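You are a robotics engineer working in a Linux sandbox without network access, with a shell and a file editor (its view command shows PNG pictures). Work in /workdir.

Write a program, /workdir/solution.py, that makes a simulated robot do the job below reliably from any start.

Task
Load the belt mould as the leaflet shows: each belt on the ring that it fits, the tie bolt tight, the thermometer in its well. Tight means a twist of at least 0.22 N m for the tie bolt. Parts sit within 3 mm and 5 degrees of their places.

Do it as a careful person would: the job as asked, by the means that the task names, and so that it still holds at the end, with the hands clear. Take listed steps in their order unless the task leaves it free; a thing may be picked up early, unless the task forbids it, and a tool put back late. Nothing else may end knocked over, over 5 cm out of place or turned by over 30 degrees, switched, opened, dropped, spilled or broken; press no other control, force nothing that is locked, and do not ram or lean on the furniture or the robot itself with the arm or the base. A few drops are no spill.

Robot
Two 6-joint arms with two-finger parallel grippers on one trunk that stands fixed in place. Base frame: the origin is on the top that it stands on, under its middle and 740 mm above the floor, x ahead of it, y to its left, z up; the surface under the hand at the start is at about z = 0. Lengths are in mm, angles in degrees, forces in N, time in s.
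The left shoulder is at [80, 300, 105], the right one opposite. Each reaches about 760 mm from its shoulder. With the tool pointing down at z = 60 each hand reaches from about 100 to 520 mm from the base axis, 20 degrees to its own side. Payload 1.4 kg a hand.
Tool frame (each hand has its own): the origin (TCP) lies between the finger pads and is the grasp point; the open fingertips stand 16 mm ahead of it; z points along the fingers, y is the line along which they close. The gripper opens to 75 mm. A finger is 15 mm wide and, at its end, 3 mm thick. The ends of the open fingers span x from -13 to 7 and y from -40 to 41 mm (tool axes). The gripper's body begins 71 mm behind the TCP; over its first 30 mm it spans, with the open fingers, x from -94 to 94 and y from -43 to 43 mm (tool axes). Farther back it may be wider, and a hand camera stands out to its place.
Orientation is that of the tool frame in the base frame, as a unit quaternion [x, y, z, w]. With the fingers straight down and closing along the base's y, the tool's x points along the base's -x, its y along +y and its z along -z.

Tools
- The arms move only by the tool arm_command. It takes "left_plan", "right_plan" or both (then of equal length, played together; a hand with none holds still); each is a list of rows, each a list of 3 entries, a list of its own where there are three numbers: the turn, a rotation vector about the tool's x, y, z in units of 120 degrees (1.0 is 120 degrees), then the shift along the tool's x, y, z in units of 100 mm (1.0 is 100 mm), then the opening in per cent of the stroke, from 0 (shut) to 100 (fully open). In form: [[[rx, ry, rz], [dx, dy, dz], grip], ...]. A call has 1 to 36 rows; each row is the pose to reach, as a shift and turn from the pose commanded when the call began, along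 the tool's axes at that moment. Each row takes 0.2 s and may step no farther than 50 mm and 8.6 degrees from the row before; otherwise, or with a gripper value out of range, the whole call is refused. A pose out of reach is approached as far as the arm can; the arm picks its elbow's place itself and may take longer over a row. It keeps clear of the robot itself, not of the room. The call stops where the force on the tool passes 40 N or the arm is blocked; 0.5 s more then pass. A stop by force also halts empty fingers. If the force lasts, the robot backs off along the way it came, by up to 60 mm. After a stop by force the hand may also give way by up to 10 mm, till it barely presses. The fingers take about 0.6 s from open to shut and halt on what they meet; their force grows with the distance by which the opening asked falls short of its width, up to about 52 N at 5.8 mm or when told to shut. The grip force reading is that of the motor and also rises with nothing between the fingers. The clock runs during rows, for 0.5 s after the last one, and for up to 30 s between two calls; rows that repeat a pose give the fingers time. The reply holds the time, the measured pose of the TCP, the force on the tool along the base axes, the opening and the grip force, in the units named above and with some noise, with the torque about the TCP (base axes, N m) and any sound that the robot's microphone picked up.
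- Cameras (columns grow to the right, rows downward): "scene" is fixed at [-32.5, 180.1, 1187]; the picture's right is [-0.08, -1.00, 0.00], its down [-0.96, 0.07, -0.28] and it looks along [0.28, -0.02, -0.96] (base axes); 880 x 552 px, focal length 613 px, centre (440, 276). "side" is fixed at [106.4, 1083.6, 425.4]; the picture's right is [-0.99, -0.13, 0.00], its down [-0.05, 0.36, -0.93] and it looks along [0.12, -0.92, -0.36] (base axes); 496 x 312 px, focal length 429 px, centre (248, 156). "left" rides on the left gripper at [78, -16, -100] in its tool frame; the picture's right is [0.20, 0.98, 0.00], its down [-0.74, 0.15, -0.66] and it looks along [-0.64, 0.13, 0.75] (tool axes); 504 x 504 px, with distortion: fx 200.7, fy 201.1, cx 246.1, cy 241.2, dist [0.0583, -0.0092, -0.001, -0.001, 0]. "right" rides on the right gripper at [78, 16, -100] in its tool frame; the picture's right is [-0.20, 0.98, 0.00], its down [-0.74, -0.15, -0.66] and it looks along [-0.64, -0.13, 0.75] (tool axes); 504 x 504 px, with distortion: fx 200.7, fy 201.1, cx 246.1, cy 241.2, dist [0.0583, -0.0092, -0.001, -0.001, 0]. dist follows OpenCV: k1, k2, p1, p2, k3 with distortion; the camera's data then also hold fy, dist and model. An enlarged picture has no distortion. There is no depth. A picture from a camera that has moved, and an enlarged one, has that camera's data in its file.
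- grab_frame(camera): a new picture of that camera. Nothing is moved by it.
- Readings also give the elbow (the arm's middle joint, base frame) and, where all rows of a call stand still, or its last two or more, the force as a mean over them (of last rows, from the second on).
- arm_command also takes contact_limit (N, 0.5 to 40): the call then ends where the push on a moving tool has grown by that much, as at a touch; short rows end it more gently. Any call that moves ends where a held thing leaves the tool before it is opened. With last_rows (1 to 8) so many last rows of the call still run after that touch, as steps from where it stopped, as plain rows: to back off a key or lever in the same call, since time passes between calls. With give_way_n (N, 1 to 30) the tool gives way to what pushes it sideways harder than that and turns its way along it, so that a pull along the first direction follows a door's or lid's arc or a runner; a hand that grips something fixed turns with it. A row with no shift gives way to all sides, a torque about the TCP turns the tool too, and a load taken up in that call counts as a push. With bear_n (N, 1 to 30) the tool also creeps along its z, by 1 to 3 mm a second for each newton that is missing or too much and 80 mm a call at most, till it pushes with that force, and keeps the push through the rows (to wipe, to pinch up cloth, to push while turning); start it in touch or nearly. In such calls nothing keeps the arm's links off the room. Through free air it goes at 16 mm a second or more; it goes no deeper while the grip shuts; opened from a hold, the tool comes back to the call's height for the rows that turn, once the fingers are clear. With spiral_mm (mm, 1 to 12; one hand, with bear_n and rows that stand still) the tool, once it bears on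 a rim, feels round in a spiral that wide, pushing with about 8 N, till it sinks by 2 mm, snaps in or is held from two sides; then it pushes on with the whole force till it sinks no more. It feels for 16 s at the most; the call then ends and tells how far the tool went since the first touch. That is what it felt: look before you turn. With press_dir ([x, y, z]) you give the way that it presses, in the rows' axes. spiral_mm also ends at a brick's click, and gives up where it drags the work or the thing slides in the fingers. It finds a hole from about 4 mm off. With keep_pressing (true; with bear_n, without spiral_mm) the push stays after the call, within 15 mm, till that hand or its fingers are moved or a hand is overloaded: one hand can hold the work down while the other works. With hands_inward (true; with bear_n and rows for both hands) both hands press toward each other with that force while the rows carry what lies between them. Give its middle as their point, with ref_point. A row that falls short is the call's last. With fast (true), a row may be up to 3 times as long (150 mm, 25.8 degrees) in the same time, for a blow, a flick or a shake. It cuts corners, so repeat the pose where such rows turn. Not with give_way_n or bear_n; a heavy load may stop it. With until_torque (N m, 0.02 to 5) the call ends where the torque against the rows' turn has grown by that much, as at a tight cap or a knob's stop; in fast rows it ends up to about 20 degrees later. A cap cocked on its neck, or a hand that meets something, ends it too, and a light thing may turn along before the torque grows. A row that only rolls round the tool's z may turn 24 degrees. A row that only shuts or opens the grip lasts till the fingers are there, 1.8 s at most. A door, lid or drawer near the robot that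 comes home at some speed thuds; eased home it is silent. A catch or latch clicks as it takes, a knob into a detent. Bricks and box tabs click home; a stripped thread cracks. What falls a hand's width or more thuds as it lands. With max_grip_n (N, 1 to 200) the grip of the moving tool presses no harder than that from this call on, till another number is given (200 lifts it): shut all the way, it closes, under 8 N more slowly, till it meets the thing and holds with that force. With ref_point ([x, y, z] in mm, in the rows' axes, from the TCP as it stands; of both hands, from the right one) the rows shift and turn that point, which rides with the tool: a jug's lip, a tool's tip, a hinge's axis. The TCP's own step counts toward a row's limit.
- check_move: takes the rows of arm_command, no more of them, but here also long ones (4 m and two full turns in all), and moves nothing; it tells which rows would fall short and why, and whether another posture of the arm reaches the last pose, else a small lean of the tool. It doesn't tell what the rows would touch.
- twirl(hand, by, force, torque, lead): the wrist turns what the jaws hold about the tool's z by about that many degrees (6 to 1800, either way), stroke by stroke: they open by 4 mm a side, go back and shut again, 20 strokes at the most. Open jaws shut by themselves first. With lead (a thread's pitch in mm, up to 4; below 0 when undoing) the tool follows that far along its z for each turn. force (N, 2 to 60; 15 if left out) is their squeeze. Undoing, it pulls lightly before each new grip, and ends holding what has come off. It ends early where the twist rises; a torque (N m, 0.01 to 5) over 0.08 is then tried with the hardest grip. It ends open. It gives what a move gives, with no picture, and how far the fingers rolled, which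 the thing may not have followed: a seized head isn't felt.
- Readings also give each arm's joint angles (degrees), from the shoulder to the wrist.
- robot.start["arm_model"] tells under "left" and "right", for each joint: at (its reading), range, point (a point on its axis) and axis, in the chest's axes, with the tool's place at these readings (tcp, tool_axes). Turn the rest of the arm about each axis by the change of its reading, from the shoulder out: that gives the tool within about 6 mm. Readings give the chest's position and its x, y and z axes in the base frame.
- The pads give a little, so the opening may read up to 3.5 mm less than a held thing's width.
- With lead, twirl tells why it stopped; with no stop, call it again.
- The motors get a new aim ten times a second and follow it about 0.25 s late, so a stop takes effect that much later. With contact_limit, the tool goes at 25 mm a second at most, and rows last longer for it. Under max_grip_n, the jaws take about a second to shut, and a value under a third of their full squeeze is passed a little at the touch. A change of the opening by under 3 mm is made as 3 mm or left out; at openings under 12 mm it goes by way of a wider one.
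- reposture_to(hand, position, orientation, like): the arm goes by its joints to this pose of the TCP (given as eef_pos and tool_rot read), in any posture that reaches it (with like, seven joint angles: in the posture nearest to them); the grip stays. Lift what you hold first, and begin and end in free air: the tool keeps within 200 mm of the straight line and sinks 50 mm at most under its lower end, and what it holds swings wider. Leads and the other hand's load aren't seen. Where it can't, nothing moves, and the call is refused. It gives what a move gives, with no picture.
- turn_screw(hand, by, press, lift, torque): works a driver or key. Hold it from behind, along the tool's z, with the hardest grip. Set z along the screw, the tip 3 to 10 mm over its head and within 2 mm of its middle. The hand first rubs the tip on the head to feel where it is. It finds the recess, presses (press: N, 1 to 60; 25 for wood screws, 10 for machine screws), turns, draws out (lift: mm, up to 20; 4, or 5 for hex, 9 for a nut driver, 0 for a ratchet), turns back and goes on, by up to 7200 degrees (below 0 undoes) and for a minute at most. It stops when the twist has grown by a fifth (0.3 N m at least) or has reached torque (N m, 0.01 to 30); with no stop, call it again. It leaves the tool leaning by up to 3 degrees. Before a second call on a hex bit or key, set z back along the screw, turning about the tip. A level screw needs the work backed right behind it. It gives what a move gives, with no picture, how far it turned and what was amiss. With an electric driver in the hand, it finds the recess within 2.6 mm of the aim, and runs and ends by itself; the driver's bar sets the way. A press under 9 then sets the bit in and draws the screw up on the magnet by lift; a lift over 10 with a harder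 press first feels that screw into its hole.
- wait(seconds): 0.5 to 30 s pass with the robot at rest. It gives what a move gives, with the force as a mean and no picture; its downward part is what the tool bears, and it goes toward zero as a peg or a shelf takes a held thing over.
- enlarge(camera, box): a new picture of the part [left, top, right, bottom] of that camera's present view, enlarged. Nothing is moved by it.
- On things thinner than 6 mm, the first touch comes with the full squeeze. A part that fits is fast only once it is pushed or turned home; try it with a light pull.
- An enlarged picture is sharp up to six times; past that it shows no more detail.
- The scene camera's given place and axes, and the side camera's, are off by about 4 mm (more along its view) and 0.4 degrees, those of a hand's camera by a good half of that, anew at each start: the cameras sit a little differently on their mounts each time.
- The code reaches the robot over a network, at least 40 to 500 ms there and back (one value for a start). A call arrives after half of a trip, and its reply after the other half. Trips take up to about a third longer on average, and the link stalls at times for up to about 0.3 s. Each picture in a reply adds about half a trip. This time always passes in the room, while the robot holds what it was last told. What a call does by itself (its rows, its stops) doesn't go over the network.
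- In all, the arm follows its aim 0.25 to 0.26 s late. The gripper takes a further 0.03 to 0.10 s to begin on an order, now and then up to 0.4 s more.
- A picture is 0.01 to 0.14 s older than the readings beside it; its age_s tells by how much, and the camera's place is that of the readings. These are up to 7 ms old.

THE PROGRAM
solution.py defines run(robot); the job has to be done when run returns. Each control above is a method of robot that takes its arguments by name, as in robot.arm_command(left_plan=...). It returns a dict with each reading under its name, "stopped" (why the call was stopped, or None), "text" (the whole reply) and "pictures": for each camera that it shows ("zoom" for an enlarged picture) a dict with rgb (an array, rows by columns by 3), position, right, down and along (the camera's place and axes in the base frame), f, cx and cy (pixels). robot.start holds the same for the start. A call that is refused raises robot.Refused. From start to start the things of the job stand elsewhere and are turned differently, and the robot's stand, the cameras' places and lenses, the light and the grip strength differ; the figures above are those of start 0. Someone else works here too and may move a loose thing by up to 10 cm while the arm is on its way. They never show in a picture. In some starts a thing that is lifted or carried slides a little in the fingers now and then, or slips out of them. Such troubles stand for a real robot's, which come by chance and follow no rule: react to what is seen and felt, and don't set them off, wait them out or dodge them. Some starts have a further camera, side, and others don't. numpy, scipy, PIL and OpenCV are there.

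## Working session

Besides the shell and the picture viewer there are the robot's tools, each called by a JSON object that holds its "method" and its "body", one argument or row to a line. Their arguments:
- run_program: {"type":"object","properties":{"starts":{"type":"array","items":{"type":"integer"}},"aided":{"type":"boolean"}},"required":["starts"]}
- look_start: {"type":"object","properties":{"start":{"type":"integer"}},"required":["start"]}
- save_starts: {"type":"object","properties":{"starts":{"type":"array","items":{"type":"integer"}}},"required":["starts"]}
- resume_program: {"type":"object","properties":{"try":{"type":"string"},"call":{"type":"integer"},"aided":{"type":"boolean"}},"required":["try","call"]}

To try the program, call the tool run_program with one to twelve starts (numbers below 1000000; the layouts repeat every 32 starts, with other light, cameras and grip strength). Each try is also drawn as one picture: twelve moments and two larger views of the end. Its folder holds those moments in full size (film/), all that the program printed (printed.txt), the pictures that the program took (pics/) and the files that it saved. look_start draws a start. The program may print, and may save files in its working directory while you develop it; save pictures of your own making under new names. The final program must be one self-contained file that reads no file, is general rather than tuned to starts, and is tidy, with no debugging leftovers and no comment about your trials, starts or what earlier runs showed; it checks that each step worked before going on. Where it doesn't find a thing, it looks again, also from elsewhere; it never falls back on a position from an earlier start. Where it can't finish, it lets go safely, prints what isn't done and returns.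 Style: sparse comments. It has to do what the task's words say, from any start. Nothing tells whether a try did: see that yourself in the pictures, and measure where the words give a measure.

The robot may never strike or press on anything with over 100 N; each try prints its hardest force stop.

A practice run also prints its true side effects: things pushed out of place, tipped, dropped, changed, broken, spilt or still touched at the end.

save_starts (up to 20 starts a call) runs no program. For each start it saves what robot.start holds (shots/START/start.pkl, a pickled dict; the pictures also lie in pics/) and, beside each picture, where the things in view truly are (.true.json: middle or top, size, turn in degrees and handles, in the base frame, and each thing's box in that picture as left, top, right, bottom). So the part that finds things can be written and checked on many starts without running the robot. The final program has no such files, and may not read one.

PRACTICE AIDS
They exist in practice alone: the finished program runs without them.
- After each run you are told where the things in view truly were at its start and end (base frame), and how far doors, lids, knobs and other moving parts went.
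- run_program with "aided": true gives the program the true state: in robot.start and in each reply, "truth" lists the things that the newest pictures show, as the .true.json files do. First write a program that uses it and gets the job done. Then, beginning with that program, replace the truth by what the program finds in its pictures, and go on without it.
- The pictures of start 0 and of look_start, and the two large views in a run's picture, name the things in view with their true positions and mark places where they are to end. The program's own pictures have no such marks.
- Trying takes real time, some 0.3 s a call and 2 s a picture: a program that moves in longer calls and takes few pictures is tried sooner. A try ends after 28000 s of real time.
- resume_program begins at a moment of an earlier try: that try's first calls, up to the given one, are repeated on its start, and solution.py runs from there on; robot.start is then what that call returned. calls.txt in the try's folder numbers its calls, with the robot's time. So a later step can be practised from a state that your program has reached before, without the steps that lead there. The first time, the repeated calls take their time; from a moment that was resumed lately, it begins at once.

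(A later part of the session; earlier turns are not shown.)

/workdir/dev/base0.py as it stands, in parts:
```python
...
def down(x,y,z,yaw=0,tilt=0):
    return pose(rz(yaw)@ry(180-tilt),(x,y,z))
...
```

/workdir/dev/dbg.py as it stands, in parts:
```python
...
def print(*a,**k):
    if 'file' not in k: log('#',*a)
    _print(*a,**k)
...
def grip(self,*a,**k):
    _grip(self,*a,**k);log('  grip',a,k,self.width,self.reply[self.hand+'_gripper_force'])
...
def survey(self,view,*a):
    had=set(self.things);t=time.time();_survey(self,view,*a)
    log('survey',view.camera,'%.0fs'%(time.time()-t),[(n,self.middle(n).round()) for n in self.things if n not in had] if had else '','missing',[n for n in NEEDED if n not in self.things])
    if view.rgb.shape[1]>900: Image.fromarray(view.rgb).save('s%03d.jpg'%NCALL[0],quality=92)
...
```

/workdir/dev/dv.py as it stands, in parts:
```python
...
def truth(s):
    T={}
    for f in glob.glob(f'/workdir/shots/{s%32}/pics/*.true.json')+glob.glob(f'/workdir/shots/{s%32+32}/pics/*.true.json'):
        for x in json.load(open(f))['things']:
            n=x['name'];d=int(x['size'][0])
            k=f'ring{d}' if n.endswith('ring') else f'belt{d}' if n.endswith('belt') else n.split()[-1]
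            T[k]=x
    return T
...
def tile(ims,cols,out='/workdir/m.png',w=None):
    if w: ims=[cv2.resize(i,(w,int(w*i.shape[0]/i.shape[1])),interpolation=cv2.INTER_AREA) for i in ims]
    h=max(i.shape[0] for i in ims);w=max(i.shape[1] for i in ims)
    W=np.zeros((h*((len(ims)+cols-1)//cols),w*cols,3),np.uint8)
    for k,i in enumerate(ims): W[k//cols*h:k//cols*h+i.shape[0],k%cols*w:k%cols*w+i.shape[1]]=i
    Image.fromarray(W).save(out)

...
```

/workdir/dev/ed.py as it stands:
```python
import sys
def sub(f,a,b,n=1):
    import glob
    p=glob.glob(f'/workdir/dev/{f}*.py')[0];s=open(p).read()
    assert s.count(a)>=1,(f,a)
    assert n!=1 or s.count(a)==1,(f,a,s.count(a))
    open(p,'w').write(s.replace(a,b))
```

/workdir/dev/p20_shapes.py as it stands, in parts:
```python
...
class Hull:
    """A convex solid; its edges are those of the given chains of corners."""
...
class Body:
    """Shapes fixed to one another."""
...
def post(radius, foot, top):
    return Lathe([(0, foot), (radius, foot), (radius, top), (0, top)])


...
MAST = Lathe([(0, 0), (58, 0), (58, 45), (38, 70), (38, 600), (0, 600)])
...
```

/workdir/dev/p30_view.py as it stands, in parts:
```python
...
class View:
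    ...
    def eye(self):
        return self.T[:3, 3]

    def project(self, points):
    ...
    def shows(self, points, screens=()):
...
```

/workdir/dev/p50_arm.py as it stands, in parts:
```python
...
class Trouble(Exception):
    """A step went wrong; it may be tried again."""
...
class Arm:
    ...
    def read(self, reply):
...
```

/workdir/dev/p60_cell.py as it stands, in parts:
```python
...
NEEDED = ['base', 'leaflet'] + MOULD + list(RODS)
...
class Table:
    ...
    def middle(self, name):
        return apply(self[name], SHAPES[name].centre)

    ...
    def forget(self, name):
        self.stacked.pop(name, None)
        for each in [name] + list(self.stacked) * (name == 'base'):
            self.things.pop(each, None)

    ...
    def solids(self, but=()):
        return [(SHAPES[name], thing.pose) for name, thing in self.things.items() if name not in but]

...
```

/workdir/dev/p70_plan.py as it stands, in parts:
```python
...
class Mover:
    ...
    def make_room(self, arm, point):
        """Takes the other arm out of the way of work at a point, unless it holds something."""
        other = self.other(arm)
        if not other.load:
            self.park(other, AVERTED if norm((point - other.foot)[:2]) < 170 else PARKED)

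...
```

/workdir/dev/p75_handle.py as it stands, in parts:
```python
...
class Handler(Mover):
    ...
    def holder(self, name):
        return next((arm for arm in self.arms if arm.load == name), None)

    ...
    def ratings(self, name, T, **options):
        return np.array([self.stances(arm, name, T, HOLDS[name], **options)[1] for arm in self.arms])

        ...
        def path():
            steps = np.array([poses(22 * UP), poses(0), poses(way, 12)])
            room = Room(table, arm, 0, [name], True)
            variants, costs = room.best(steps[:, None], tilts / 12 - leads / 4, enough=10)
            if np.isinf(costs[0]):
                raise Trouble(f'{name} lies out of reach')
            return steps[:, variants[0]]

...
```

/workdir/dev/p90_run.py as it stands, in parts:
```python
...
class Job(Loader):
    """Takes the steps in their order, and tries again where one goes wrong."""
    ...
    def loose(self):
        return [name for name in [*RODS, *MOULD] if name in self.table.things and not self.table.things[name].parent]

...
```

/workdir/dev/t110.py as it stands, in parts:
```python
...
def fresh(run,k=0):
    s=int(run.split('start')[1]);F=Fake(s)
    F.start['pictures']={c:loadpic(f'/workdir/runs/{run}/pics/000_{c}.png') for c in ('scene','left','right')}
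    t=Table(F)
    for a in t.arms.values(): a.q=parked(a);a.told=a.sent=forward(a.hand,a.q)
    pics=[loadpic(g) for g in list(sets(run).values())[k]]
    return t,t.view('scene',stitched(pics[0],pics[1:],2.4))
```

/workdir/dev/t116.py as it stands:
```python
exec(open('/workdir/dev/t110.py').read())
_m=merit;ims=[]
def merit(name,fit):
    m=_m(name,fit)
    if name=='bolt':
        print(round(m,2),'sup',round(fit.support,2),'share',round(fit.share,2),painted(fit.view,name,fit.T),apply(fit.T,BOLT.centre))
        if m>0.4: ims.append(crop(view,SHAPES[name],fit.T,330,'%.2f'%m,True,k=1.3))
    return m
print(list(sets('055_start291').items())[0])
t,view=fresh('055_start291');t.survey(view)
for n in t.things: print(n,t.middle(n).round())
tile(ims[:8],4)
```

```bash
cd /workdir && cat dev/dv.py | head -80; cat > dev/t119.py <<'E'
exec(open('/workdir/dev/dv.py').read())
P=[]
for s in range(32):
    try: T=truth(s)
    except Exception as e: print(s,e);continue
    for k,v in T.items():
        P.append((v['centre'][0],v['centre'][1],k,s))
P.sort()
for p in P[:25]: print(np.round(p[:2]),p[2:])
print()
for p in sorted(P,key=lambda p:np.hypot(p[0],p[1]))[:15]: print(np.round(p[:2]),p[2:])
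E
python dev/t119.py
```

```text
import json,pickle,glob,sys,time,os
from PIL import Image
for f in sorted(glob.glob('/workdir/dev/p[0-9][0-9]_*.py')): exec(compile(open(f).read(),f,'exec'))
np.set_printoptions(precision=2,suppress=True,linewidth=170)
def loadpic(f):
    d=json.load(open(f[:-4]+'.json'));d['rgb']=np.array(Image.open(f).convert('RGB'));return d
def truth(s):
    T={}
    for f in glob.glob(f'/workdir/shots/{s%32}/pics/*.true.json')+glob.glob(f'/workdir/shots/{s%32+32}/pics/*.true.json'):
        for x in json.load(open(f))['things']:
            n=x['name'];d=int(x['size'][0])
            k=f'ring{d}' if n.endswith('ring') else f'belt{d}' if n.endswith('belt') else n.split()[-1]
            T[k]=x
    return T
def dots(im,view,shape,T,f,steel=False,r=12):
    v=view.part(apply(T,shape.centre),shape.bound,steel);k=Contour(v,shape,T)
    if len(k.px):
        for p,o in zip(k.px-v.c+view.c,k.offsets(2.3)):
            cv2.circle(im,tuple(np.int32(f(p)*16)),r,(0,255,0) if abs(o)<1.3 else (255,0,0),-1,cv2.LINE_AA,4)
def draw(view,items,z=1,r=12):
    im=cv2.resize(view.rgb,None,fx=z,fy=z,interpolation=cv2.INTER_CUBIC)
    for sh,T in items: dots(im,view,sh,T,lambda p:(p+.5)*z-.5,sh in(BOLT,THERMOMETER,LEAFLET),r)
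    return im
def crop(view,shape,T,w=200,text='',steel=False,k=1.25):
    c=view.project(apply(T,shape.centre));r=shape.bound*view.scale(apply(T,shape.centre))*k;z=w/2/r
    im=cv2.warpAffine(view.rgb,np.array([[z,0,w/2-z*c[0]],[0,z,w/2-z*c[1]]]),(w,w),flags=cv2.INTER_CUBIC)
    dots(im,view,shape,T,lambda p:(p-c)*z+w/2,steel)
    cv2.putText(im,text,(2,12),0,0.42,(255,0,255),1)
    return im
def tile(ims,cols,out='/workdir/m.png',w=None):
    if w: ims=[cv2.resize(i,(w,int(w*i.shape[0]/i.shape[1])),interpolation=cv2.INTER_AREA) for i in ims]
    h=max(i.shape[0] for i in ims);w=max(i.shape[1] for i in ims)
    W=np.zeros((h*((len(ims)+cols-1)//cols),w*cols,3),np.uint8)
    for k,i in enumerate(ims): W[k//cols*h:k//cols*h+i.shape[0],k%cols*w:k%cols*w+i.shape[1]]=i
    Image.fromarray(W).save(out)

class Fake:
    Refused=Exception
    def __init__(s,start): s.start=pickle.load(open(f'/workdir/shots/{start%32}/start.pkl','rb'))
def offline(path,start):
    st=pickle.load(open(path,'rb'));t=Table(Fake(start))
    for h,(c,o,l,m) in st['arms'].items():
        a=t.arms[h];a.sent=a.told=c;a.q=inverse(h,c);a.opening,a.load=o,l;a.camera.anchor=m;a.width=o
    for n,(A,F,p,v) in sorted(st['things'].items(),key=lambda kv:kv[1][2] is not None):
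        t.things[n]=Frame(t.estimate,n,A,F,p and (t.arms.get(p) or t.things[p]),v)
    t.estimate.x,t.estimate.P,t.estimate.slots=st['x'],st['P'],st['slots'];t.stacked=st.get('stacked',{})
    return t
def why(room,q):
    c,r=room.arm.balls(np.array([q]),room.carried);c=c[0];o=[]
    for sh,T in room.solids:
        d=sh.distance(apply(inv(T),c))-r;o.append((round(d.min()),next((n for n,x in SHAPES.items() if x is sh),type(sh).__name__),int(d.argmin())))
    return sorted(o)[:3],round((c[:,2]-r).min()),room.gaps(np.array([q])).round()
[-50. 609.] ('ring48', 18)
[ -47. -180.] ('thermometer', 7)
[-26. -83.] ('collar', 9)
[   0. -188.] ('belt60', 14)
[  7. 434.] ('cover', 18)
[ 16. 127.] ('ring42', 9)
[ 39. 105.] ('belt60', 18)
[ 60. -98.] ('belt48', 10)
[ 83. -46.] ('ring36', 9)
[84. 76.] ('ring48', 9)
[ 85. 143.] ('belt36', 27)
[ 85. 151.] ('ring54', 12)
[ 90. 146.] ('cover', 16)
[ 93. -61.] ('belt48', 20)
[ 95. -55.] ('belt60', 5)
[ 95. 125.] ('ring60', 29)
[ 97. 114.] ('ring42', 5)
[ 107. -119.] ('belt60', 2)
[111.   8.] ('ring36', 2)
[113. -55.] ('belt48', 17)
[ 118. -101.] ('belt48', 13)
[119.  -4.] ('ring60', 1)
[120. 166.] ('ring42', 20)
[121.  -1.] ('belt42', 25)
[127. -55.] ('belt60', 23)

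[-26. -83.] ('collar', 9)
[ 83. -46.] ('ring36', 9)
[ 95. -55.] ('belt60', 5)
[ 93. -61.] ('belt48', 20)
[111.   8.] ('ring36', 2)
[ 39. 105.] ('belt60', 18)
[84. 76.] ('ring48', 9)
[ 60. -98.] ('belt48', 10)
[119.  -4.] ('ring60', 1)
[121.  -1.] ('belt42', 25)
[113. -55.] ('belt48', 17)
[ 16. 127.] ('ring42', 9)
[131.  21.] ('belt36', 14)
[130. -29.] ('belt54', 27)
[135.  23.] ('belt60', 20)
```

```bash
cd /workdir && python dev/t116.py 2>&1 | tail -45; cat > dev/t120.py <<'E'
exec(open('/workdir/dev/t110.py').read())
t,view=fresh('055_start291')
im=view.rgb.copy()
for z in (0,45,70,200,400,600,800,1000):
    r=58 if z<50 else 38
    a=np.linspace(0,2*np.pi,60);p=view.project(np.c_[r*np.cos(a),r*np.sin(a),np.full(60,z)])
    cv2.polylines(im,[p.astype(np.int32)],True,(255,0,0),1)
Image.fromarray(cv2.resize(im,None,fx=0.6,fy=0.6,interpolation=cv2.INTER_AREA)).save('/workdir/m2.png')
E
python dev/t120.py
```

```text
(14, ['/workdir/runs/055_start291/pics/007_scene.png', '/workdir/runs/055_start291/pics/008_zoom.png', '/workdir/runs/055_start291/pics/009_zoom.png', '/workdir/runs/055_start291/pics/010_zoom.png', '/workdir/runs/055_start291/pics/011_zoom.png', '/workdir/runs/055_start291/pics/012_zoom.png', '/workdir/runs/055_start291/pics/013_zoom.png', '/workdir/runs/055_start291/pics/014_zoom.png', '/workdir/runs/055_start291/pics/015_zoom.png', '/workdir/runs/055_start291/pics/016_zoom.png'])
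0.73 sup 0.73 share 1.0 True [ 199.75 -187.91   17.05]
0.73 sup 0.73 share 1.0 True [ 200.67 -188.18   12.2 ]
0.76 sup 0.78 share 1.0 True [-81.62  92.41  17.4 ]
0.59 sup 0.79 share 1.0 True [-76.04  92.25  11.89]
0.44 sup 0.49 share 1.0 True [ 194.76 -204.56   11.81]
0.47 sup 0.5 share 1.0 True [ 194.83 -200.79   18.01]
0.75 sup 0.75 share 1.0 True [ 199.67 -187.37   18.38]
0.27 sup 0.49 share 1.0 False [ 205.48 -172.36   17.02]
0.43 sup 0.61 share 1.0 True [-75.74  67.09  17.09]
0.42 sup 0.61 share 1.0 True [-76.23  67.    12.11]
0.04 sup 0.27 share 0.98 True [ 514.15 -154.14   11.97]
0.02 sup 0.24 share 0.77 True [378.35 -96.43  11.82]
base [305.  -2.  10.]
holder [ 453. -334.    6.]
leaflet [636.  33. 133.]
belt 42 [ 459. -110.    6.]
belt 36 [413.  92.   6.]
belt 48 [ 311. -424.    6.]
belt 54 [ 369. -234.    6.]
belt 60 [164. -92.   6.]
ring 60 [195. 436.  13.]
ring 42 [355. 168.  13.]
ring 48 [266. 180.  13.]
ring 36 [187. 273.  13.]
ring 54 [161.  26.  13.]
collar [383. 315.   8.]
cover [458. 169.  10.]
bolt [-76.  92.  19.]
thermometer [ 290. -132.   34.]
```

View /workdir/m2.png

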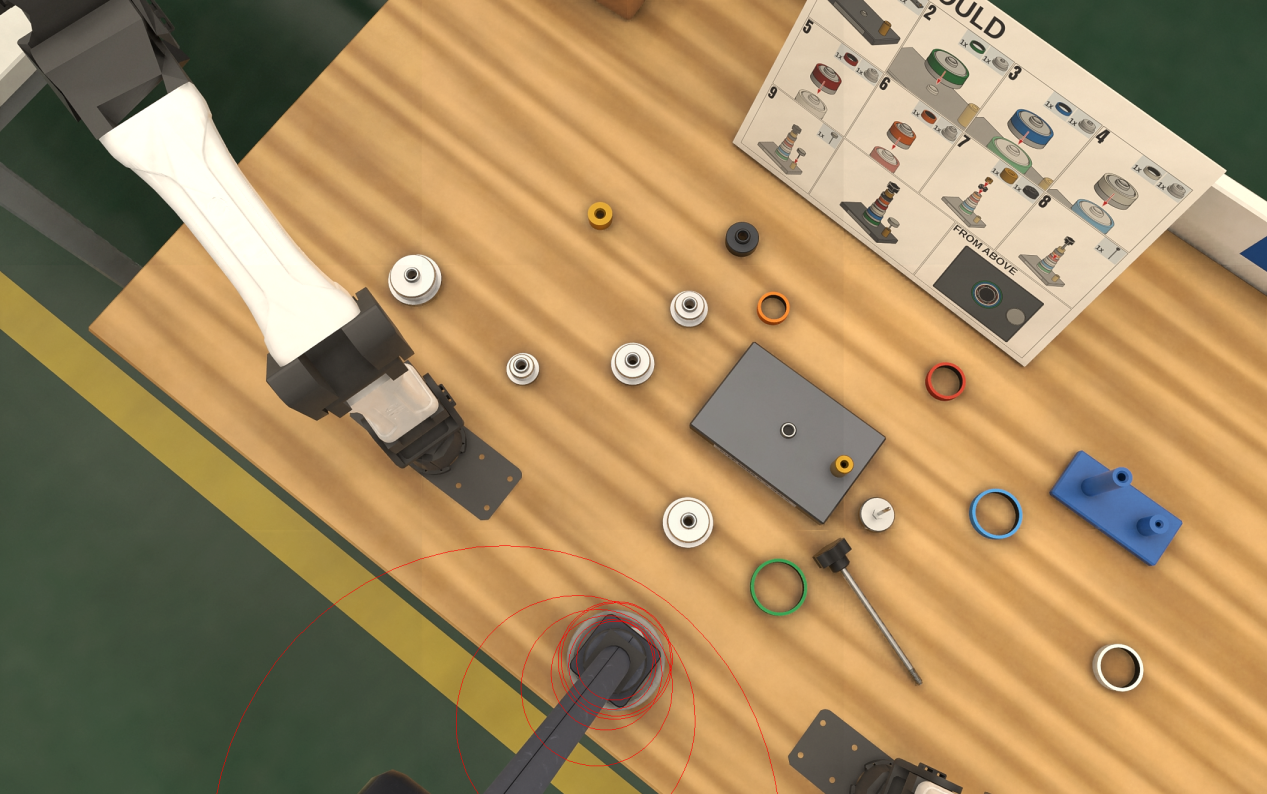

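View /workdir/m.png

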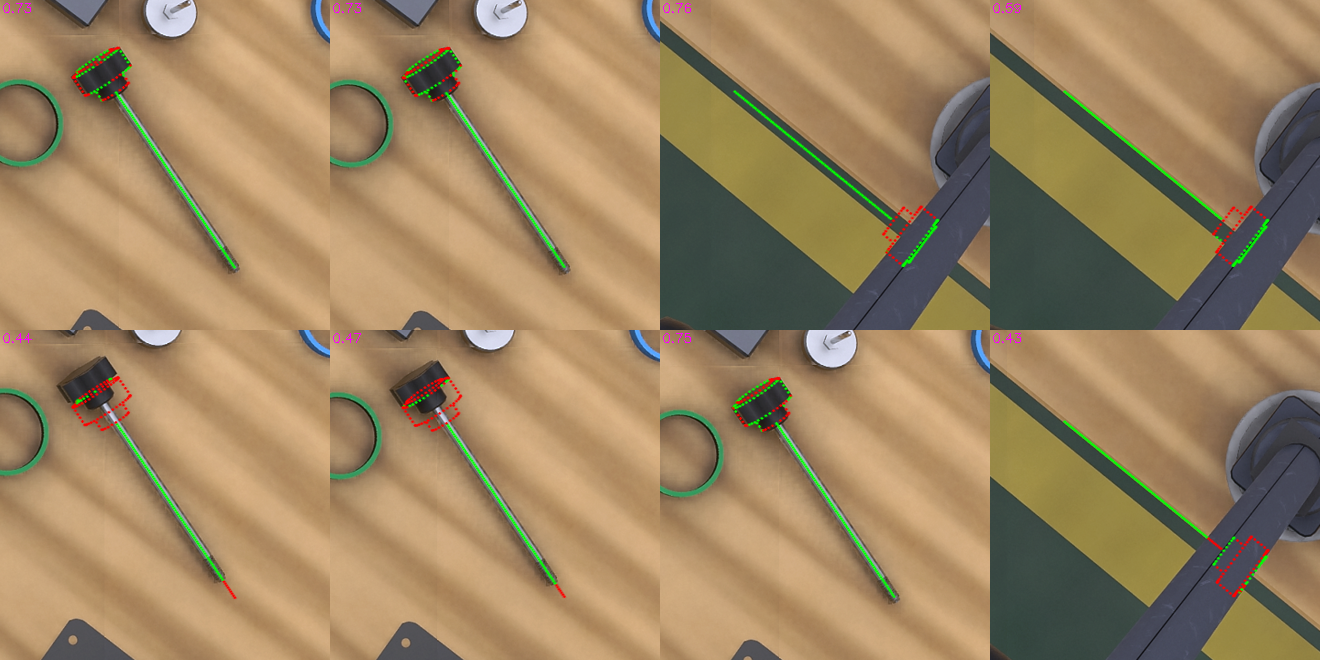

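```bash
cd /workdir && cat dev/p20*.py | sed -n 1,195p; grep -n "def shows" -A22 dev/p30*.py
```

```text
# ---------------------------------------------------------------- shapes
# Each shape gives its edges, what it hides from an eye, and its distance from points.
# An edge point is (place, tangent, radius); a slender shaft gives its middle line and its radius.

def columns(*values):
    return np.stack(np.broadcast_arrays(*values), -1)


class Lathe:
    """A solid of revolution about z, from its outline of (radius, height)."""

    def __init__(self, outline, faint=()):
        self.outline = np.array(outline, float)
        self.faint = faint
        self.radius, self.top = self.outline.max(0)
        self.foot = self.outline[:, 1].min()
        self.centre = np.array([0, 0, (self.top + self.foot) / 2])
        self.bound = np.hypot(self.radius, (self.top - self.foot) / 2)
        size = ((self.top - self.foot) * 10 + 5, self.radius * 10 + 5)
        section = np.zeros(np.int32(size), np.uint8)
        cv2.fillPoly(section, [np.int32(np.round((self.outline - [0, self.foot]) * 10 + [0, 2]))], 1)
        self.section = cv2.erode(section, np.ones((3, 3), np.uint8)) > 0

    def inside(self, p):
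        r = np.clip(np.hypot(p[..., 0], p[..., 1]) * 10 + 0.5, 0, self.section.shape[1] - 1)
        z = np.clip((p[..., 2] - self.foot) * 10 + 2.5, 0, self.section.shape[0] - 1)
        return self.section[z.astype(int), r.astype(int)]

    def hides(self, points, eye):
        ray = unit(eye - points)
        along = ((self.centre - points) * ray).sum(1)
        half = self.bound ** 2 - norm(points + along[:, None] * ray - self.centre, axis=1) ** 2
        half = np.sqrt(np.maximum(half, 0))
        near, far = np.maximum(along - half, 0.3), np.minimum(along + half, norm(eye - points, axis=1))
        hidden = np.zeros(len(points), bool)
        i = np.flatnonzero(far > near)
        t = near[i, None] + (far - near)[i, None] * np.linspace(0, 1, 48) ** 1.7
        hidden[i] = self.inside(points[i, None] + t[..., None] * ray[i, None]).any(1)
        return hidden

    def edges(self, eye, step):
        found = []
        facing, away = np.arctan2(eye[1], eye[0]), np.hypot(eye[0], eye[1])
        for i, (r, z) in enumerate(self.outline):
            if r > 0 and i not in self.faint:
                a = facing + np.linspace(0, 2 * np.pi, max(12, int(2 * np.pi * r / step)), endpoint=False)
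                found.append(columns(r * np.cos(a), r * np.sin(a), z, -np.sin(a), np.cos(a), 0, 0))
            r2, z2 = self.outline[(i + 1) % len(self.outline)]
            if r == r2 and z2 - z > 2 and 0 < r < away:
                slender = z2 - z > 15 * r
                h = np.linspace(z, z2, max(2, int((z2 - z) / step * (1 + slender))) + 2)[1:-1]
                for a in [facing] if slender else facing + np.arccos(r / away) * np.array([1, -1]):
                    lift = slender * r * (eye[2] - h) / away
                    found.append(columns(r * np.cos(a), r * np.sin(a), h + lift, 0, 0, 1, r * slender))
        return np.vstack(found)

    def distance(self, p):
        side = np.roll(self.outline, -1, 0) - self.outline
        d = np.stack([np.hypot(p[:, 0], p[:, 1]), p[:, 2]], -1)[:, None] - self.outline
        t = np.clip((d * side).sum(-1) / (side ** 2).sum(-1), 0, 1)
        return norm(d - t[..., None] * side, axis=-1).min(1) * np.where(self.inside(p), -1, 1)


class Hull:
    """A convex solid; its edges are those of the given chains of corners."""

    def __init__(self, corners, chains=()):
        corners = np.array(corners, float)
        self.planes = np.unique(ConvexHull(corners).equations.round(5), axis=0)
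        self.lines = [(corners[i], corners[j]) for chain in chains for i, j in zip(chain, chain[1:])]
        self.centre = (corners.min(0) + corners.max(0)) / 2
        self.bound = norm(corners - self.centre, axis=1).max()

    def hides(self, points, eye):
        depth = points @ self.planes[:, :3].T + self.planes[:, 3] + 0.15
        rate = (eye - points) @ self.planes[:, :3].T + 1e-9
        enter = np.where(rate < 0, -depth / rate, 0).max(1, initial=0)
        leave = np.where(rate > 0, -depth / rate, 1).min(1, initial=1)
        return leave > enter

    def edges(self, eye, step):
        found = []
        for a, b in self.lines:
            t = np.linspace(0.06, 0.94, max(3, int(norm(b - a) / step / 1.5)))
            found.append(columns(*(a + np.outer(t, b - a)).T, *unit(b - a), 0))
        return np.vstack(found)

    def distance(self, p):
        return (p @ self.planes[:, :3].T + self.planes[:, 3]).max(1)


def block(length, width, height, bevel):
    """A box that stands on z = 0, with a bevel round its top."""
    levels = [(bevel, height), (0, height - bevel), (0, min(bevel, 1.0))]
    corners = [(i * (length / 2 - inset), j * (width / 2 - inset), z)
               for inset, z in levels for i, j in ((1, 1), (-1, 1), (-1, -1), (1, -1))]
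    return Hull(corners, [(k, k + 1, k + 2, k + 3, k) for k in (0, 4, 8)])


class Body:
    """Shapes fixed to one another."""

    def __init__(self, *members):
        members = [m if isinstance(m, tuple) else (m, np.eye(4)) for m in members]
        self.members = [(shape, T, inv(T)) for shape, T in members]
        centres = np.array([apply(T, shape.centre) for shape, T in members])
        bounds = np.array([shape.bound for shape, _ in members])
        self.centre = centres[bounds.argmax()]
        self.bound = (norm(centres - self.centre, axis=1) + bounds).max()

    def hides(self, points, eye):
        return np.any([shape.hides(apply(back, points), apply(back, eye)) for shape, _, back in self.members], 0)

    def edges(self, eye, step):
        found = [(shape.edges(apply(back, eye), step), T) for shape, T, back in self.members]
        return np.vstack([np.c_[apply(T, e[:, :3]), e[:, 3:6] @ T[:3, :3].T, e[:, 6]] for e, T in found])

    def distance(self, p):
        return np.min([shape.distance(apply(back, p)) for shape, _, back in self.members], 0)


class Balls:
    """A cluster of balls, as it stands for an arm."""

    def __init__(self, centres, radii):
        self.centres, self.radii = centres, radii
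        self.centre = centres.mean(0)
        self.bound = (norm(centres - self.centre, axis=1) + radii).max()

    def hides(self, points, eye):
        far = norm(points - eye, axis=1, keepdims=True)
        along = np.clip((points - eye) / far @ (self.centres - eye).T, 0, far)
        return (norm(self.centres - eye, axis=1) ** 2 - along ** 2 < self.radii ** 2).any(1)

    def distance(self, p):
        return (cdist(p, self.centres) - self.radii).min(1)


def post(radius, foot, top):
    return Lathe([(0, foot), (radius, foot), (radius, top), (0, top)])


SOCKET = [(4.75, 6), (9.3, 6), (9.3, 1.4), (10.7, 0)]


def spigot(z):
    return [(9, z), (9, z + 3.2), (7.4, z + 5), (6.25, z + 5), (4.75, z + 3)]


def ring(size):
    r = size / 2
    return Lathe(SOCKET + [(r, 0.5), (r, 8), (r - 4, 8), (r - 4, 18.75), (r - 5.57, 21)] + spigot(21),
                 faint=(1, 6, 9))


def belt(size):
    return Lathe([(size / 2 - 3.3, 0), (size / 2, 0), (size / 2, 12), (size / 2 - 3.3, 12)])


def well(radius, foot, top, hole):
    return Lathe([(radius, foot), (radius, top - 1), (radius - 1, top), (hole + 2, top), (hole, top - 3),
                  (hole, foot)], faint=(5,))


WELL_AT = np.array([68.0, 0.0, 48.0])
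COVER = Lathe(SOCKET + [(19, 0.3), (19, 12.9), (18, 14)] + spigot(14), faint=(1, 7))
COLLAR = Lathe(SOCKET + [(14, 0.4), (14, 16), (6.75, 16), (4.75, 14)], faint=(1,))
BASE = Body(block(180, 120, 18, 2), Lathe([(4.75, 18)] + spigot(18), faint=(0,)),
            (well(10, 18, 48, 2.5), shift(WELL_AT[0])))
HOLDER = Body(block(130, 60, 12, 1.5), (well(10, 12, 90, 4.75), shift(-35)), (well(10, 12, 42, 2.5), shift(36)))
LEAFLET = Hull([(x, y, z) for y, z in ((-96, 0), (53, 265), (96, 0)) for x in (-210, 210)], [(0, 1, 3, 2, 0)])
ROLL = post(80, 0, 40)
BOARD = Hull([(x, y, z) for x in (-900, 900) for y in (105, 300) for z in (0, 150)])
BOXES = Hull([(x, y, z) for x in (-750, -400) for y in (-75, 110) for z in (0, 105)])
PEDESTAL = Hull([(x, y, z) for x in (-41, 41) for y in (-106, 106) for z in (-20, 64)])
MAST = Lathe([(0, 0), (58, 0), (58, 45), (38, 70), (38, 600), (0, 600)])
# The bolt and the thermometer have their origin at the tip and their z towards the head.
BOLT = Lathe([(0, 0), (2.8, 0), (4, 2.5), (4, 144), (10, 144), (11, 145), (11, 154), (18.7, 154), (18.7, 168.3),
              (14.5, 168.3), (14.5, 170), (0, 170)], faint=(1, 2, 3, 4, 6, 9))
THERMOMETER = Lathe([(0, 0), (1.9, 3), (1.9, 50.5), (5.5, 50.5), (5.5, 55.5), (17.5, 55.5), (19, 57), (19, 68),
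                     (0, 68)], faint=(1, 2, 4))
FINGER = Hull([(-33.4, 0.7, -18.8), (-6.5, -0.4, 12.1), (5, 0.2, 14.5), (5.9, 2.6, 13.8), (6.2, 7.3, -13.5),
               (6.5, 0, -13), (6.5, 0, -45), (-55, 0, -45), (-6, 2.6, 12), (-55, 12, -45), (6.3, 12, -30)],
              [(0, 1, 2, 3, 4)])
FINGER_ROOT = Hull([(6.2, 7.3, -13.5), (6.5, 24.5, -55), (6.5, 0, -13.5), (6.5, 0, -71), (6.5, 27, -66),
                    (-33, 0, -19), (-78, 0, -71), (-78, 26, -66), (-33, 7, -19)], [(0, 1)])
PALM = Hull([(x, y, z) for x in (-94, -12) for y in (-52, 52) for z in (-60, -200)])


def fingers(opening):
    mirror = pose(np.diag([1.0, -1.0, 1.0]))
    return Body(*[(shape, M @ shift(0, opening / 2))
                  for shape in (FINGER, FINGER_ROOT) for M in (np.eye(4), mirror)])
168:    def shows(self, points, screens=()):
169-        px = self.project(points)
170-        seen = ((px > 3) & (px < self.size - 4)).all(-1) & ((points - self.eye) @ self.T[:3, 2] > 10)
171-        rays = unit(points - self.eye)
172-        for screen, S in self.screens + list(screens):
173-            towards = apply(S, screen.centre) - self.eye
174-            behind = np.flatnonzero(seen & (towards @ towards - (rays @ towards) ** 2 < screen.bound ** 2))
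175-            for k in range(0, len(behind), 4000):
176-                i = behind[k:k + 4000]
177-                seen[i] = ~screen.hides(apply(inv(S), points[i]), apply(inv(S), self.eye))
178-        return seen
179-
180-
181-class Contour:
182-    """The visible edges of a shape at pose T in one view, as points in the base frame."""
183-
184-    def __init__(self, view, shape, T, spacing=5.0, most=700):
185-        self.view = view
186-        eye = apply(inv(T), view.eye)
187-        edges = shape.edges(eye, max(spacing / view.scale(apply(T, shape.centre)), 0.6))
188-        edges = edges[np.linspace(0, len(edges) - 1, min(len(edges), 2 * most)).astype(int)]
189-        edges = edges[~shape.hides(edges[:, :3], eye)]
190-        shown = view.shows(apply(T, edges[:, :3]))
```

```bash
cd /workdir/dev && cp -r /workdir/dev /workdir/keep/dev055 2>/dev/null; cat > ed6.py <<'E'
from ed import sub
sub('p20',"""(38, 600), (0, 600)])
""","""(38, 600), (0, 600)])
BEAM = Body(Hull([(x, y, z) for x in (-16, 16) for y in (-16, 16) for z in (-5, 800)]), post(46, -5, 20))
""")
sub('p60',"self.cameras[view.camera].pose, self.solids(but)\n","self.cameras[view.camera].pose, self.solids(but) + [(BEAM, np.eye(4))]\n")
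E
python ed6.py; cat > t121.py <<'E'
exec(open('/workdir/dev/t110.py').read())
ims=[]
for run in ['055_start291']+[os.path.basename(r) for r in sorted(glob.glob('/workdir/runs/05[15]_start*'))[::2]][:11]:
    t,view=fresh(run);view.screens=[(BEAM,np.eye(4))]
    x,y=np.mgrid[-300:200:2.,-250:250:2.];P=np.c_[x.ravel(),y.ravel(),0*x.ravel()+3]
    px=view.project(P).reshape(*x.shape,2).astype(np.float32)
    im=cv2.remap(view.rgb,px,None,cv2.INTER_LINEAR)
    seen=view.shows(P).reshape(x.shape).astype(np.uint8)
    im[(cv2.dilate(seen,np.ones((3,3)))-seen)>0]=(255,0,0)
    ims.append(im)
tile(ims,4)
E
python t121.py
```

```text
(no output)
```

View /workdir/m.png

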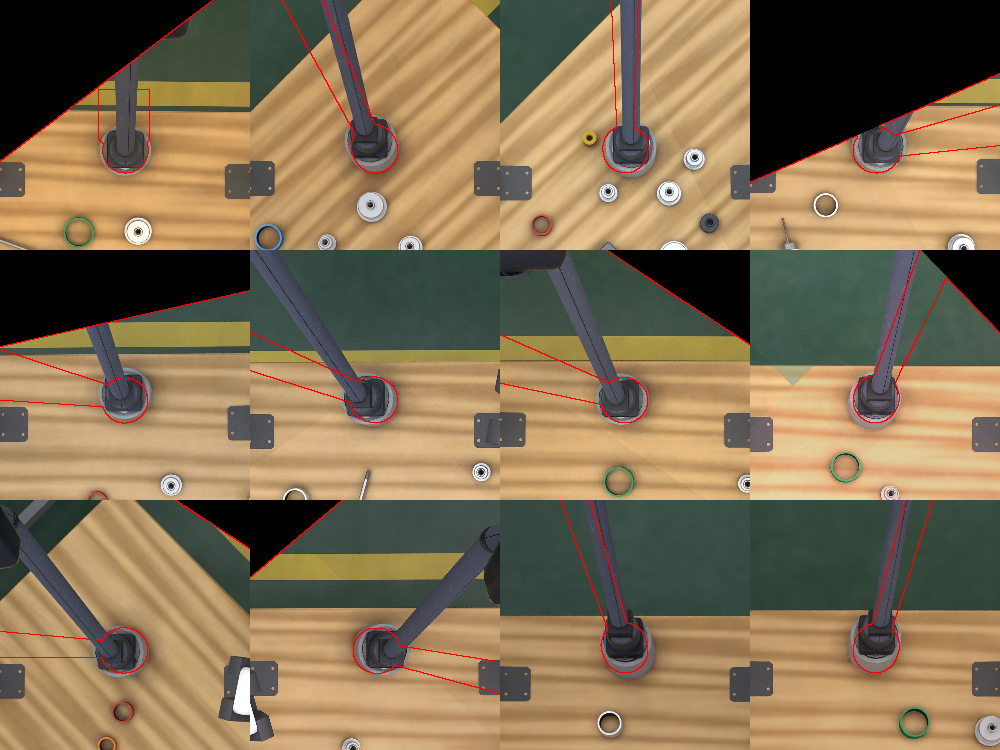

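```bash
cd /workdir/dev && cat > ed6.py <<'E'
from ed import sub
sub('p20',"Hull([(x, y, z) for x in (-16, 16) for y in (-16, 16) for z in (-5, 800)])","Hull([(x - z / 6, y, z) for x in (-17, 17) for y in (-17, 17) for z in (-5, 800)])")
E
python ed6.py; python t121.py
```

```text
(no output)
```

View /workdir/m.png

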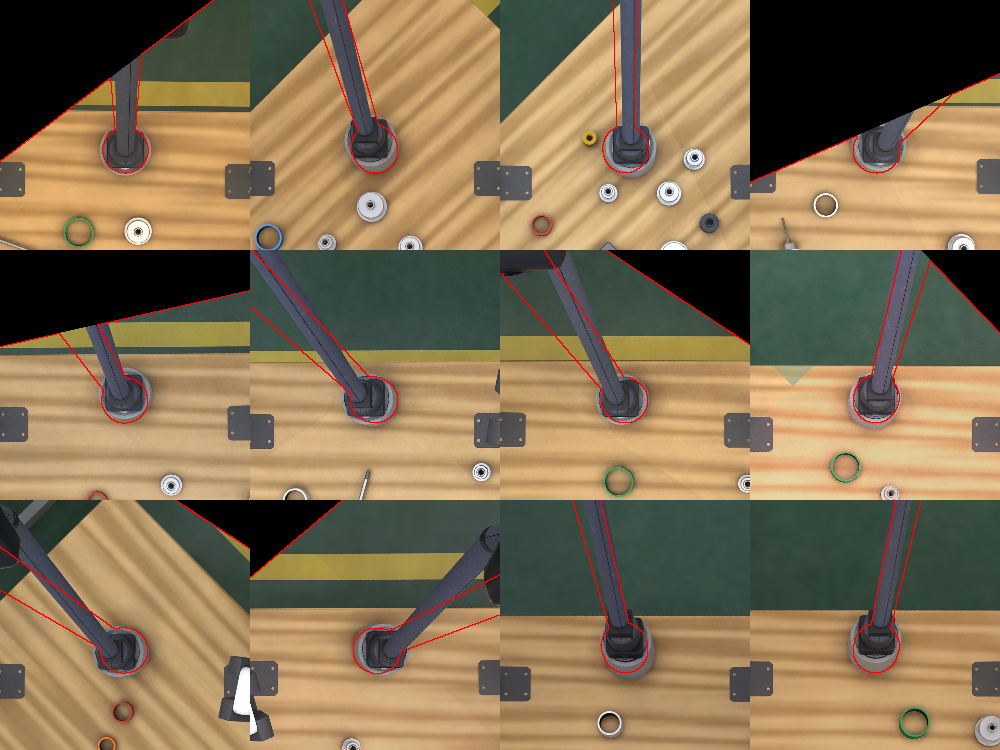

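```bash
cd /workdir/dev && cat > ed6.py <<'E'
from ed import sub
sub('p20',"Hull([(x - z / 6, y, z) for x in (-17, 17) for y in (-17, 17) for z in (-5, 800)]), post(46, -5, 20))","Hull([(x - 0.27 * z, y, z) for x in (-15, 21) for y in (-19, 19) for z in (-5, 800)]), post(48, -5, 20))")
E
python ed6.py; python t121.py
```

```text
(no output)
```

View /workdir/m.png

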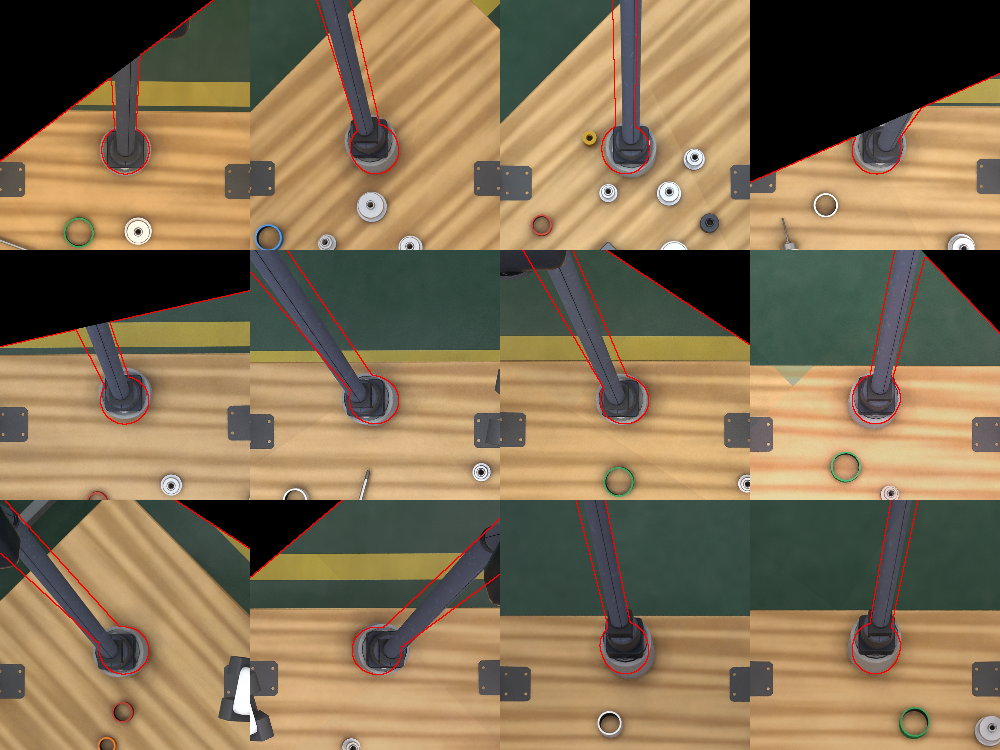

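```bash
cd /workdir/dev && cat > ed6.py <<'E'
from ed import sub
sub('p20',"""BEAM = Body(Hull([(x - 0.27 * z, y, z) for x in (-15, 21) for y in (-19, 19) for z in (-5, 800)]), post(48, -5, 20))
""","""BEAM = Body(Hull([(x - 0.27 * z, y, z) for x in (-15, 21) for y in (-19, 19) for z in (-5, 800)]), post(48, -5, 20))
""")
E
mkdir -p old; cp feat0.pkl feat1.pkl old/; (OMP_NUM_THREADS=1 python t117.py 0 > /tmp/f0.txt 2>&1 &) ; time OMP_NUM_THREADS=1 timeout 570 python t117.py 1 > /tmp/f1.txt 2>&1; cat /tmp/f0.txt /tmp/f1.txt; python t118.py
```

```text
2626 48
old least true [0.0, 0.62, 0.62, 0.65, 0.66, 0.68, 0.7, 0.73, 0.73] top false [0.51, 0.48, 0.45, 0.43, 0.43, 0.42, 0.42, 0.42]
    -0.32 0 0.32 048236 bolt [831.0, -516.0]
    0.21 0.66 0.45 051277 bolt [391.0, 786.0]
    0.31 0.74 0.43 055281 bolt [401.0, -233.0]
    0.32 0.74 0.42 045215 bolt [778.0, 546.0]
    0.33 0.75 0.42 055291 bolt [-70.0, 618.0]
    0.33 0.77 0.43 051270 bolt [767.0, 718.0]
wood least true [0.0, 0.62, 0.62, 0.65, 0.66, 0.68, 0.7, 0.73, 0.73] top false [0.51, 0.48, 0.45, 0.43, 0.43, 0.42, 0.42, 0.42]
    -0.18 0 0.18 048236 bolt [834.0, -520.0]
    0.21 0.66 0.45 051277 bolt [391.0, 786.0]
    0.31 0.74 0.43 055281 bolt [401.0, -233.0]
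    0.32 0.74 0.42 045215 bolt [778.0, 546.0]
    0.33 0.75 0.42 055291 bolt [-70.0, 618.0]
    0.33 0.77 0.43 051270 bolt [767.0, 718.0]
[[0.6  0.62 0.79 0.87 0.87 0.28 0.86]
 [0.67 0.7  1.   0.96 0.96 0.45 0.98]
 [0.74 0.75 1.   0.98 0.98 0.56 1.  ]]
12 [[0.42 0.5  1.   0.5  0.5  0.1  0.88]
 [0.45 0.53 1.   0.88 0.88 0.14 0.96]
 [0.51 0.58 1.   0.92 0.92 0.16 1.  ]
 [0.51 0.63 1.   0.95 0.95 0.17 1.  ]]
old least true [0.33, 0.63, 0.64, 0.65, 0.66, 0.66, 0.67, 0.67, 0.67] top false [0.39, 0.38, 0.36, 0.35, 0.33, 0.33, 0.31, 0.31]
    -0.07 0.33 0.39 048240 thermometer [295.0, -509.0]
    0.33 0.68 0.35 055286 thermometer [770.0, -562.0]
    0.36 0.68 0.33 045206 thermometer [61.0, -319.0]
    0.39 0.7 0.31 048226 thermometer [742.0, -686.0]
    0.4 0.74 0.33 048230 thermometer [314.0, -352.0]
    0.4 0.75 0.36 051264 thermometer [-79.0, 17.0]
wood least true [0.33, 0.63, 0.64, 0.65, 0.66, 0.66, 0.66, 0.67, 0.67] top false [0.39, 0.38, 0.36, 0.33, 0.33, 0.31, 0.3, 0.27]
    -0.07 0.33 0.39 048240 thermometer [295.0, -509.0]
    0.34 0.66 0.33 045206 thermometer [61.0, -319.0]
    0.39 0.68 0.3 055286 thermometer [770.0, -562.0]
    0.4 0.74 0.33 048230 thermometer [314.0, -352.0]
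    0.4 0.75 0.36 051264 thermometer [-79.0, 17.0]
    0.42 0.72 0.31 048242 thermometer [449.0, 303.0]
[[0.62 0.62 0.98 0.77 0.76 0.53 0.91]
 [0.66 0.67 1.   0.94 0.93 0.61 1.  ]
 [0.71 0.72 1.   0.99 0.98 0.67 1.  ]]
0 
old least true [0.0, 0.0, 0.0, 0.0, 0.0, 0.0, 0.0, 0.0, 0.0] top false [0.76, 0.71, 0.7, 0.69, 0.67, 0.66, 0.65, 0.65]
    -0.64 0 0.64 045220 ring 48 [319.0, 346.0]
    -0.57 0 0.57 048242 ring 42 [374.0, 670.0]
    -0.56 0 0.56 051271 belt 48 [207.0, 269.0]
    -0.55 0 0.55 045210 ring 60 [345.0, 380.0]
    -0.53 0 0.53 051271 ring 54 [204.0, 268.0]
    -0.53 0 0.53 051271 ring 60 [450.0, 118.0]
wood least true [0.0, 0.0, 0.0, 0.0, 0.0, 0.0, 0.0, 0.0, 0.0] top false [0.76, 0.71, 0.7, 0.69, 0.67, 0.66, 0.65, 0.65]
    -0.64 0 0.64 045220 ring 48 [319.0, 346.0]
    -0.57 0 0.57 048242 ring 42 [374.0, 670.0]
    -0.56 0 0.56 051271 belt 48 [207.0, 269.0]
    -0.55 0 0.55 045210 ring 60 [345.0, 380.0]
    -0.53 0 0.53 051271 ring 54 [204.0, 268.0]
    -0.53 0 0.53 051271 ring 60 [450.0, 118.0]
old least true [0.0, 0.0, 0.0, 0.0, 0.0, 0.0, 0.0, 0.8, 0.81] top false [0.0, 0.0, 0.0, 0.0, 0.0, 0.0, 0.0, 0.0]
    0 0 0 045206 base 0
    0 0 0 045210 base 0
    0 0 0 045220 base 0
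    0 0 0 048242 base 0
    0 0 0 051265 base 0
    0 0 0 051269 base 0
wood least true [0.0, 0.0, 0.0, 0.0, 0.0, 0.0, 0.0, 0.8, 0.81] top false [0.0, 0.0, 0.0, 0.0, 0.0, 0.0, 0.0, 0.0]
    0 0 0 045206 base 0
    0 0 0 045210 base 0
    0 0 0 045220 base 0
    0 0 0 048242 base 0
    0 0 0 051265 base 0
    0 0 0 051269 base 0
old least true [0.0, 0.0, 0.0, 0.0, 0.0, 0.0, 0.0, 0.0, 0.0] top false [0.0, 0.0, 0.0, 0.0, 0.0, 0.0, 0.0, 0.0]
    0 0 0 045193 holder 0
    0 0 0 045206 holder 0
    0 0 0 045210 holder 0
    0 0 0 045219 holder 0
    0 0 0 045220 holder 0
    0 0 0 048234 holder 0
wood least true [0.0, 0.0, 0.0, 0.0, 0.0, 0.0, 0.0, 0.0, 0.0] top false [0.0, 0.0, 0.0, 0.0, 0.0, 0.0, 0.0, 0.0]
    0 0 0 045193 holder 0
    0 0 0 045206 holder 0
    0 0 0 045210 holder 0
    0 0 0 045219 holder 0
    0 0 0 045220 holder 0
    0 0 0 048234 holder 0
real	5m3.811s
user	4m57.636s
sys	0m3.140s
```

```bash
cd /workdir/dev && cat > ed6.py <<'E'
from ed import sub
sub('p75','''    """Picks things up, hands them over and sets them down."""

''','''    """Picks things up, hands them over and sets them down."""

    def __init__(self, table):
        super().__init__(table)
        self.blind_tries = dict.fromkeys(NEEDED, 0)

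''')
sub('p75','''    def check_place(self, arm, name, margin):
        """Makes sure that a thing lies where it is thought to; seeks it nearby if not."""
        table = self.table
        was = table.middle(name)
''','''    def count_try(self, name):
        """Gives up a sighting of which no hand has got a near look in three tries."""
        self.blind_tries[name] += not self.holder(name)
        if self.blind_tries[name] > 3:
            self.blind_tries[name] = 0
            self.table.mirages.append((name, self.table[name]))
            self.table.forget(name)
            raise Trouble(f'{name} cannot be got at')

    def check_place(self, arm, name, margin):
        """Makes sure that a thing lies where it is thought to; seeks it nearby if not."""
        table, self.blind_tries[name] = self.table, 0
        was = table.middle(name)
''')
sub('p75','''        self.make_room(arm, table.middle(name))
        arm.grip(0, max_grip_n=12)
''','''        self.count_try(name)
        self.make_room(arm, table.middle(name))
        arm.grip(0, max_grip_n=12)
''')
sub('p75','''gives their numbers."""
        giver = self.holder(name)
''','''gives their numbers."""
        self.count_try(name)
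        giver = self.holder(name)
''')
sub('p50','behind=22','behind=28')
sub('p70',"for each in table.arms.values())]) + [(MAST, np.eye(4))]\n","for each in table.arms.values())])\n        self.solids += [(MAST, np.eye(4)), (BEAM, np.eye(4))]\n")
E
python ed6.py; cat > t122.py <<'E'
exec(open('/workdir/dev/t110.py').read())
import collections
B=BEAM
for s in (9,7,14,18,10):
    runs=[r for r in sorted(glob.glob('/workdir/runs/0[45]*_start*')) if int(r.split('start')[1])%32==s and glob.glob(r+'/ck_*.pkl')]
    run=os.path.basename(runs[-1])
    t,view=fresh(run);t.survey(view);job=Job(t)
    for n in job.loose():
        if t.middle(n)[0]<100 and abs(t.middle(n)[1])<250:
            out=[]
            for BEAM in (B,post(1,0,1)):
                out.append(job.ratings(n,t[n]).min(1).round(1))
            BEAM=B
            print(run,n,t.middle(n).round(),out)
E
python t122.py; cat dbg.py | head -70
```

```text
051_start265 ring 48 [83. 87. 13.] [array([0.1, 0.6]), array([0.1, 0.6])]
051_start265 ring 42 [ 15. 137.  13.] [array([0.3, 1.4]), array([0.3, 1.4])]
051_start265 ring 36 [ 83. -35.  13.] [array([0.8, 0.8]), array([0.8, 0.8])]
051_start265 collar [-26. -72.   8.] [array([inf, 0.8]), array([inf, 0.8])]
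048_start231 thermometer [ -52. -176.   34.] [array([inf, 0.1]), array([inf, 0.1])]
051_start270 belt 60 [  -1. -177.    6.] [array([4.2, 0.2]), array([4.2, 0.2])]
048_start242 belt 60 [ 41. 106.   6.] [array([0.1, 0.7]), array([0.1, 0.7])]
048_start234 belt 48 [  66. -103.    6.] [array([0.6, 0.1]), array([0.6, 0.1])]


# ---- dev hooks
import pickle,time,os
from PIL import Image
np.set_printoptions(precision=1,suppress=True,linewidth=200)
LOG=open('log.txt','w');CROPS=[];T0=time.time();NCALL=[0]
def log(*a): print('%4.0f c%d'%(time.time()-T0,NCALL[0]),*a,file=LOG,flush=True)
_print=print
def print(*a,**k):
    if 'file' not in k: log('#',*a)
    _print(*a,**k)
def things_of(r):
    t=r.get('truth') or []
    if isinstance(t,dict): t=t.get('things') or [x for v in t.values() for x in (v.get('things',[]) if isinstance(v,dict) else v if isinstance(v,list) else [])]
    return [x for x in t if isinstance(x,dict) and 'name' in x and 'size' in x and 'centre' in x]
class Counted:
    def __init__(s,r): s.r=r;s.start=r.start;s.Refused=r.Refused;s.truth={}
    def __getattr__(s,k):
        f=getattr(s.r,k)
        def g(**kw):
            NCALL[0]+=1;r=f(**kw);s.last=r
            for x in things_of(r):
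                k=(x['name'],round(x['size'][0]) if 'belt' in x['name'] else 0);now=(np.array(x['centre']),x.get('tilt'))
                if k in s.truth and norm(s.truth[k][0]-now[0])>3 and 'nolog' not in kw: log('  TRUE',k[0][:14],k[1],s.truth[k][0],'->',now[0],'tilt',now[1])
                s.truth[k]=now
            for a,b in r.items():
                if 'sound' in a or 'hear' in a: log('  SOUND',b)
            return r
        return g
def _dots(im,view,shape,T,f,steel):
    v=view.part(apply(T,shape.centre),shape.bound,steel);k=Contour(v,shape,T)
    if len(k.px):
        for p,o in zip(k.px-v.c+view.c,k.offsets(2.3)):
            cv2.circle(im,tuple(np.int32(f(p)*16)),12,(0,255,0) if abs(o)<1.3 else (255,0,0),-1,cv2.LINE_AA,4)
_measure=Table.measure
def measure(self,view,frame,shape,least=0.55,blur=1.0):
    name=next((n for n,s in SHAPES.items() if s is shape),'fingers' if isinstance(frame,Arm) else 'group')
    before=inv(view.T)@frame.pose;last={}
    init=Fit.__init__
    def spy(f,*a,**k):
        init(f,*a,**k);f.steel=a[4]
        if 'f' not in last or f.support>last['f'].support: last['f']=f
    Fit.__init__=spy
    try: r=_measure(self,view,frame,shape,least,blur)
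    finally: Fit.__init__=init
    f=last.get('f')
    if f is not None:
        log('   see',view.camera,name,'OK' if r else 'no','sup %.2f sh %.2f'%(f.support,f.share),'moved',apply(f.T,shape.centre)-f.pivot,'%.1f'%gap(f.T,f.start)[1])
        if view.rgb.shape[1]<900:
            if not hasattr(view,'im'): view.im=view.rgb.copy();view.n=NCALL[0]
            if name!='group':
                _dots(view.im,view,shape,f.T,lambda p:p,f.steel)
                Image.fromarray(view.im).save('v%03d.jpg'%view.n,quality=88)
    return r
Table.measure=measure
_settle=Arm.settle
def settle(self,qs,*a,**k):
    _settle(self,qs,*a,**k);W=forward(self.hand,qs[-1])
    log('  settle',self.hand,len(qs),'err',self.told[:3,3]-W[:3,3],'%.1f'%gap(self.told,W)[1],'q',self.q.round(),'F',self.reply[self.hand+'_force'],'w',self.width,'dr',self.track['droop'])
Arm.settle=settle
_grip=Arm.grip
def grip(self,*a,**k):
    _grip(self,*a,**k);log('  grip',a,k,self.width,self.reply[self.hand+'_gripper_force'])
Arm.grip=grip
def checkpoint(table,tag):
    robot=table.robot;table.robot=None
    for a in table.arms.values(): a.robot=None
    keep={c:v.traced for c,v in table.lenses.items()}
    st=dict(x=table.estimate.x,P=table.estimate.P,slots=table.estimate.slots,
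```

```bash
cd /workdir && ./mk e0 && cat dev/e0.py && awk 'length>120' dev/p[0-9]*.py
```

```text
(no output)
```

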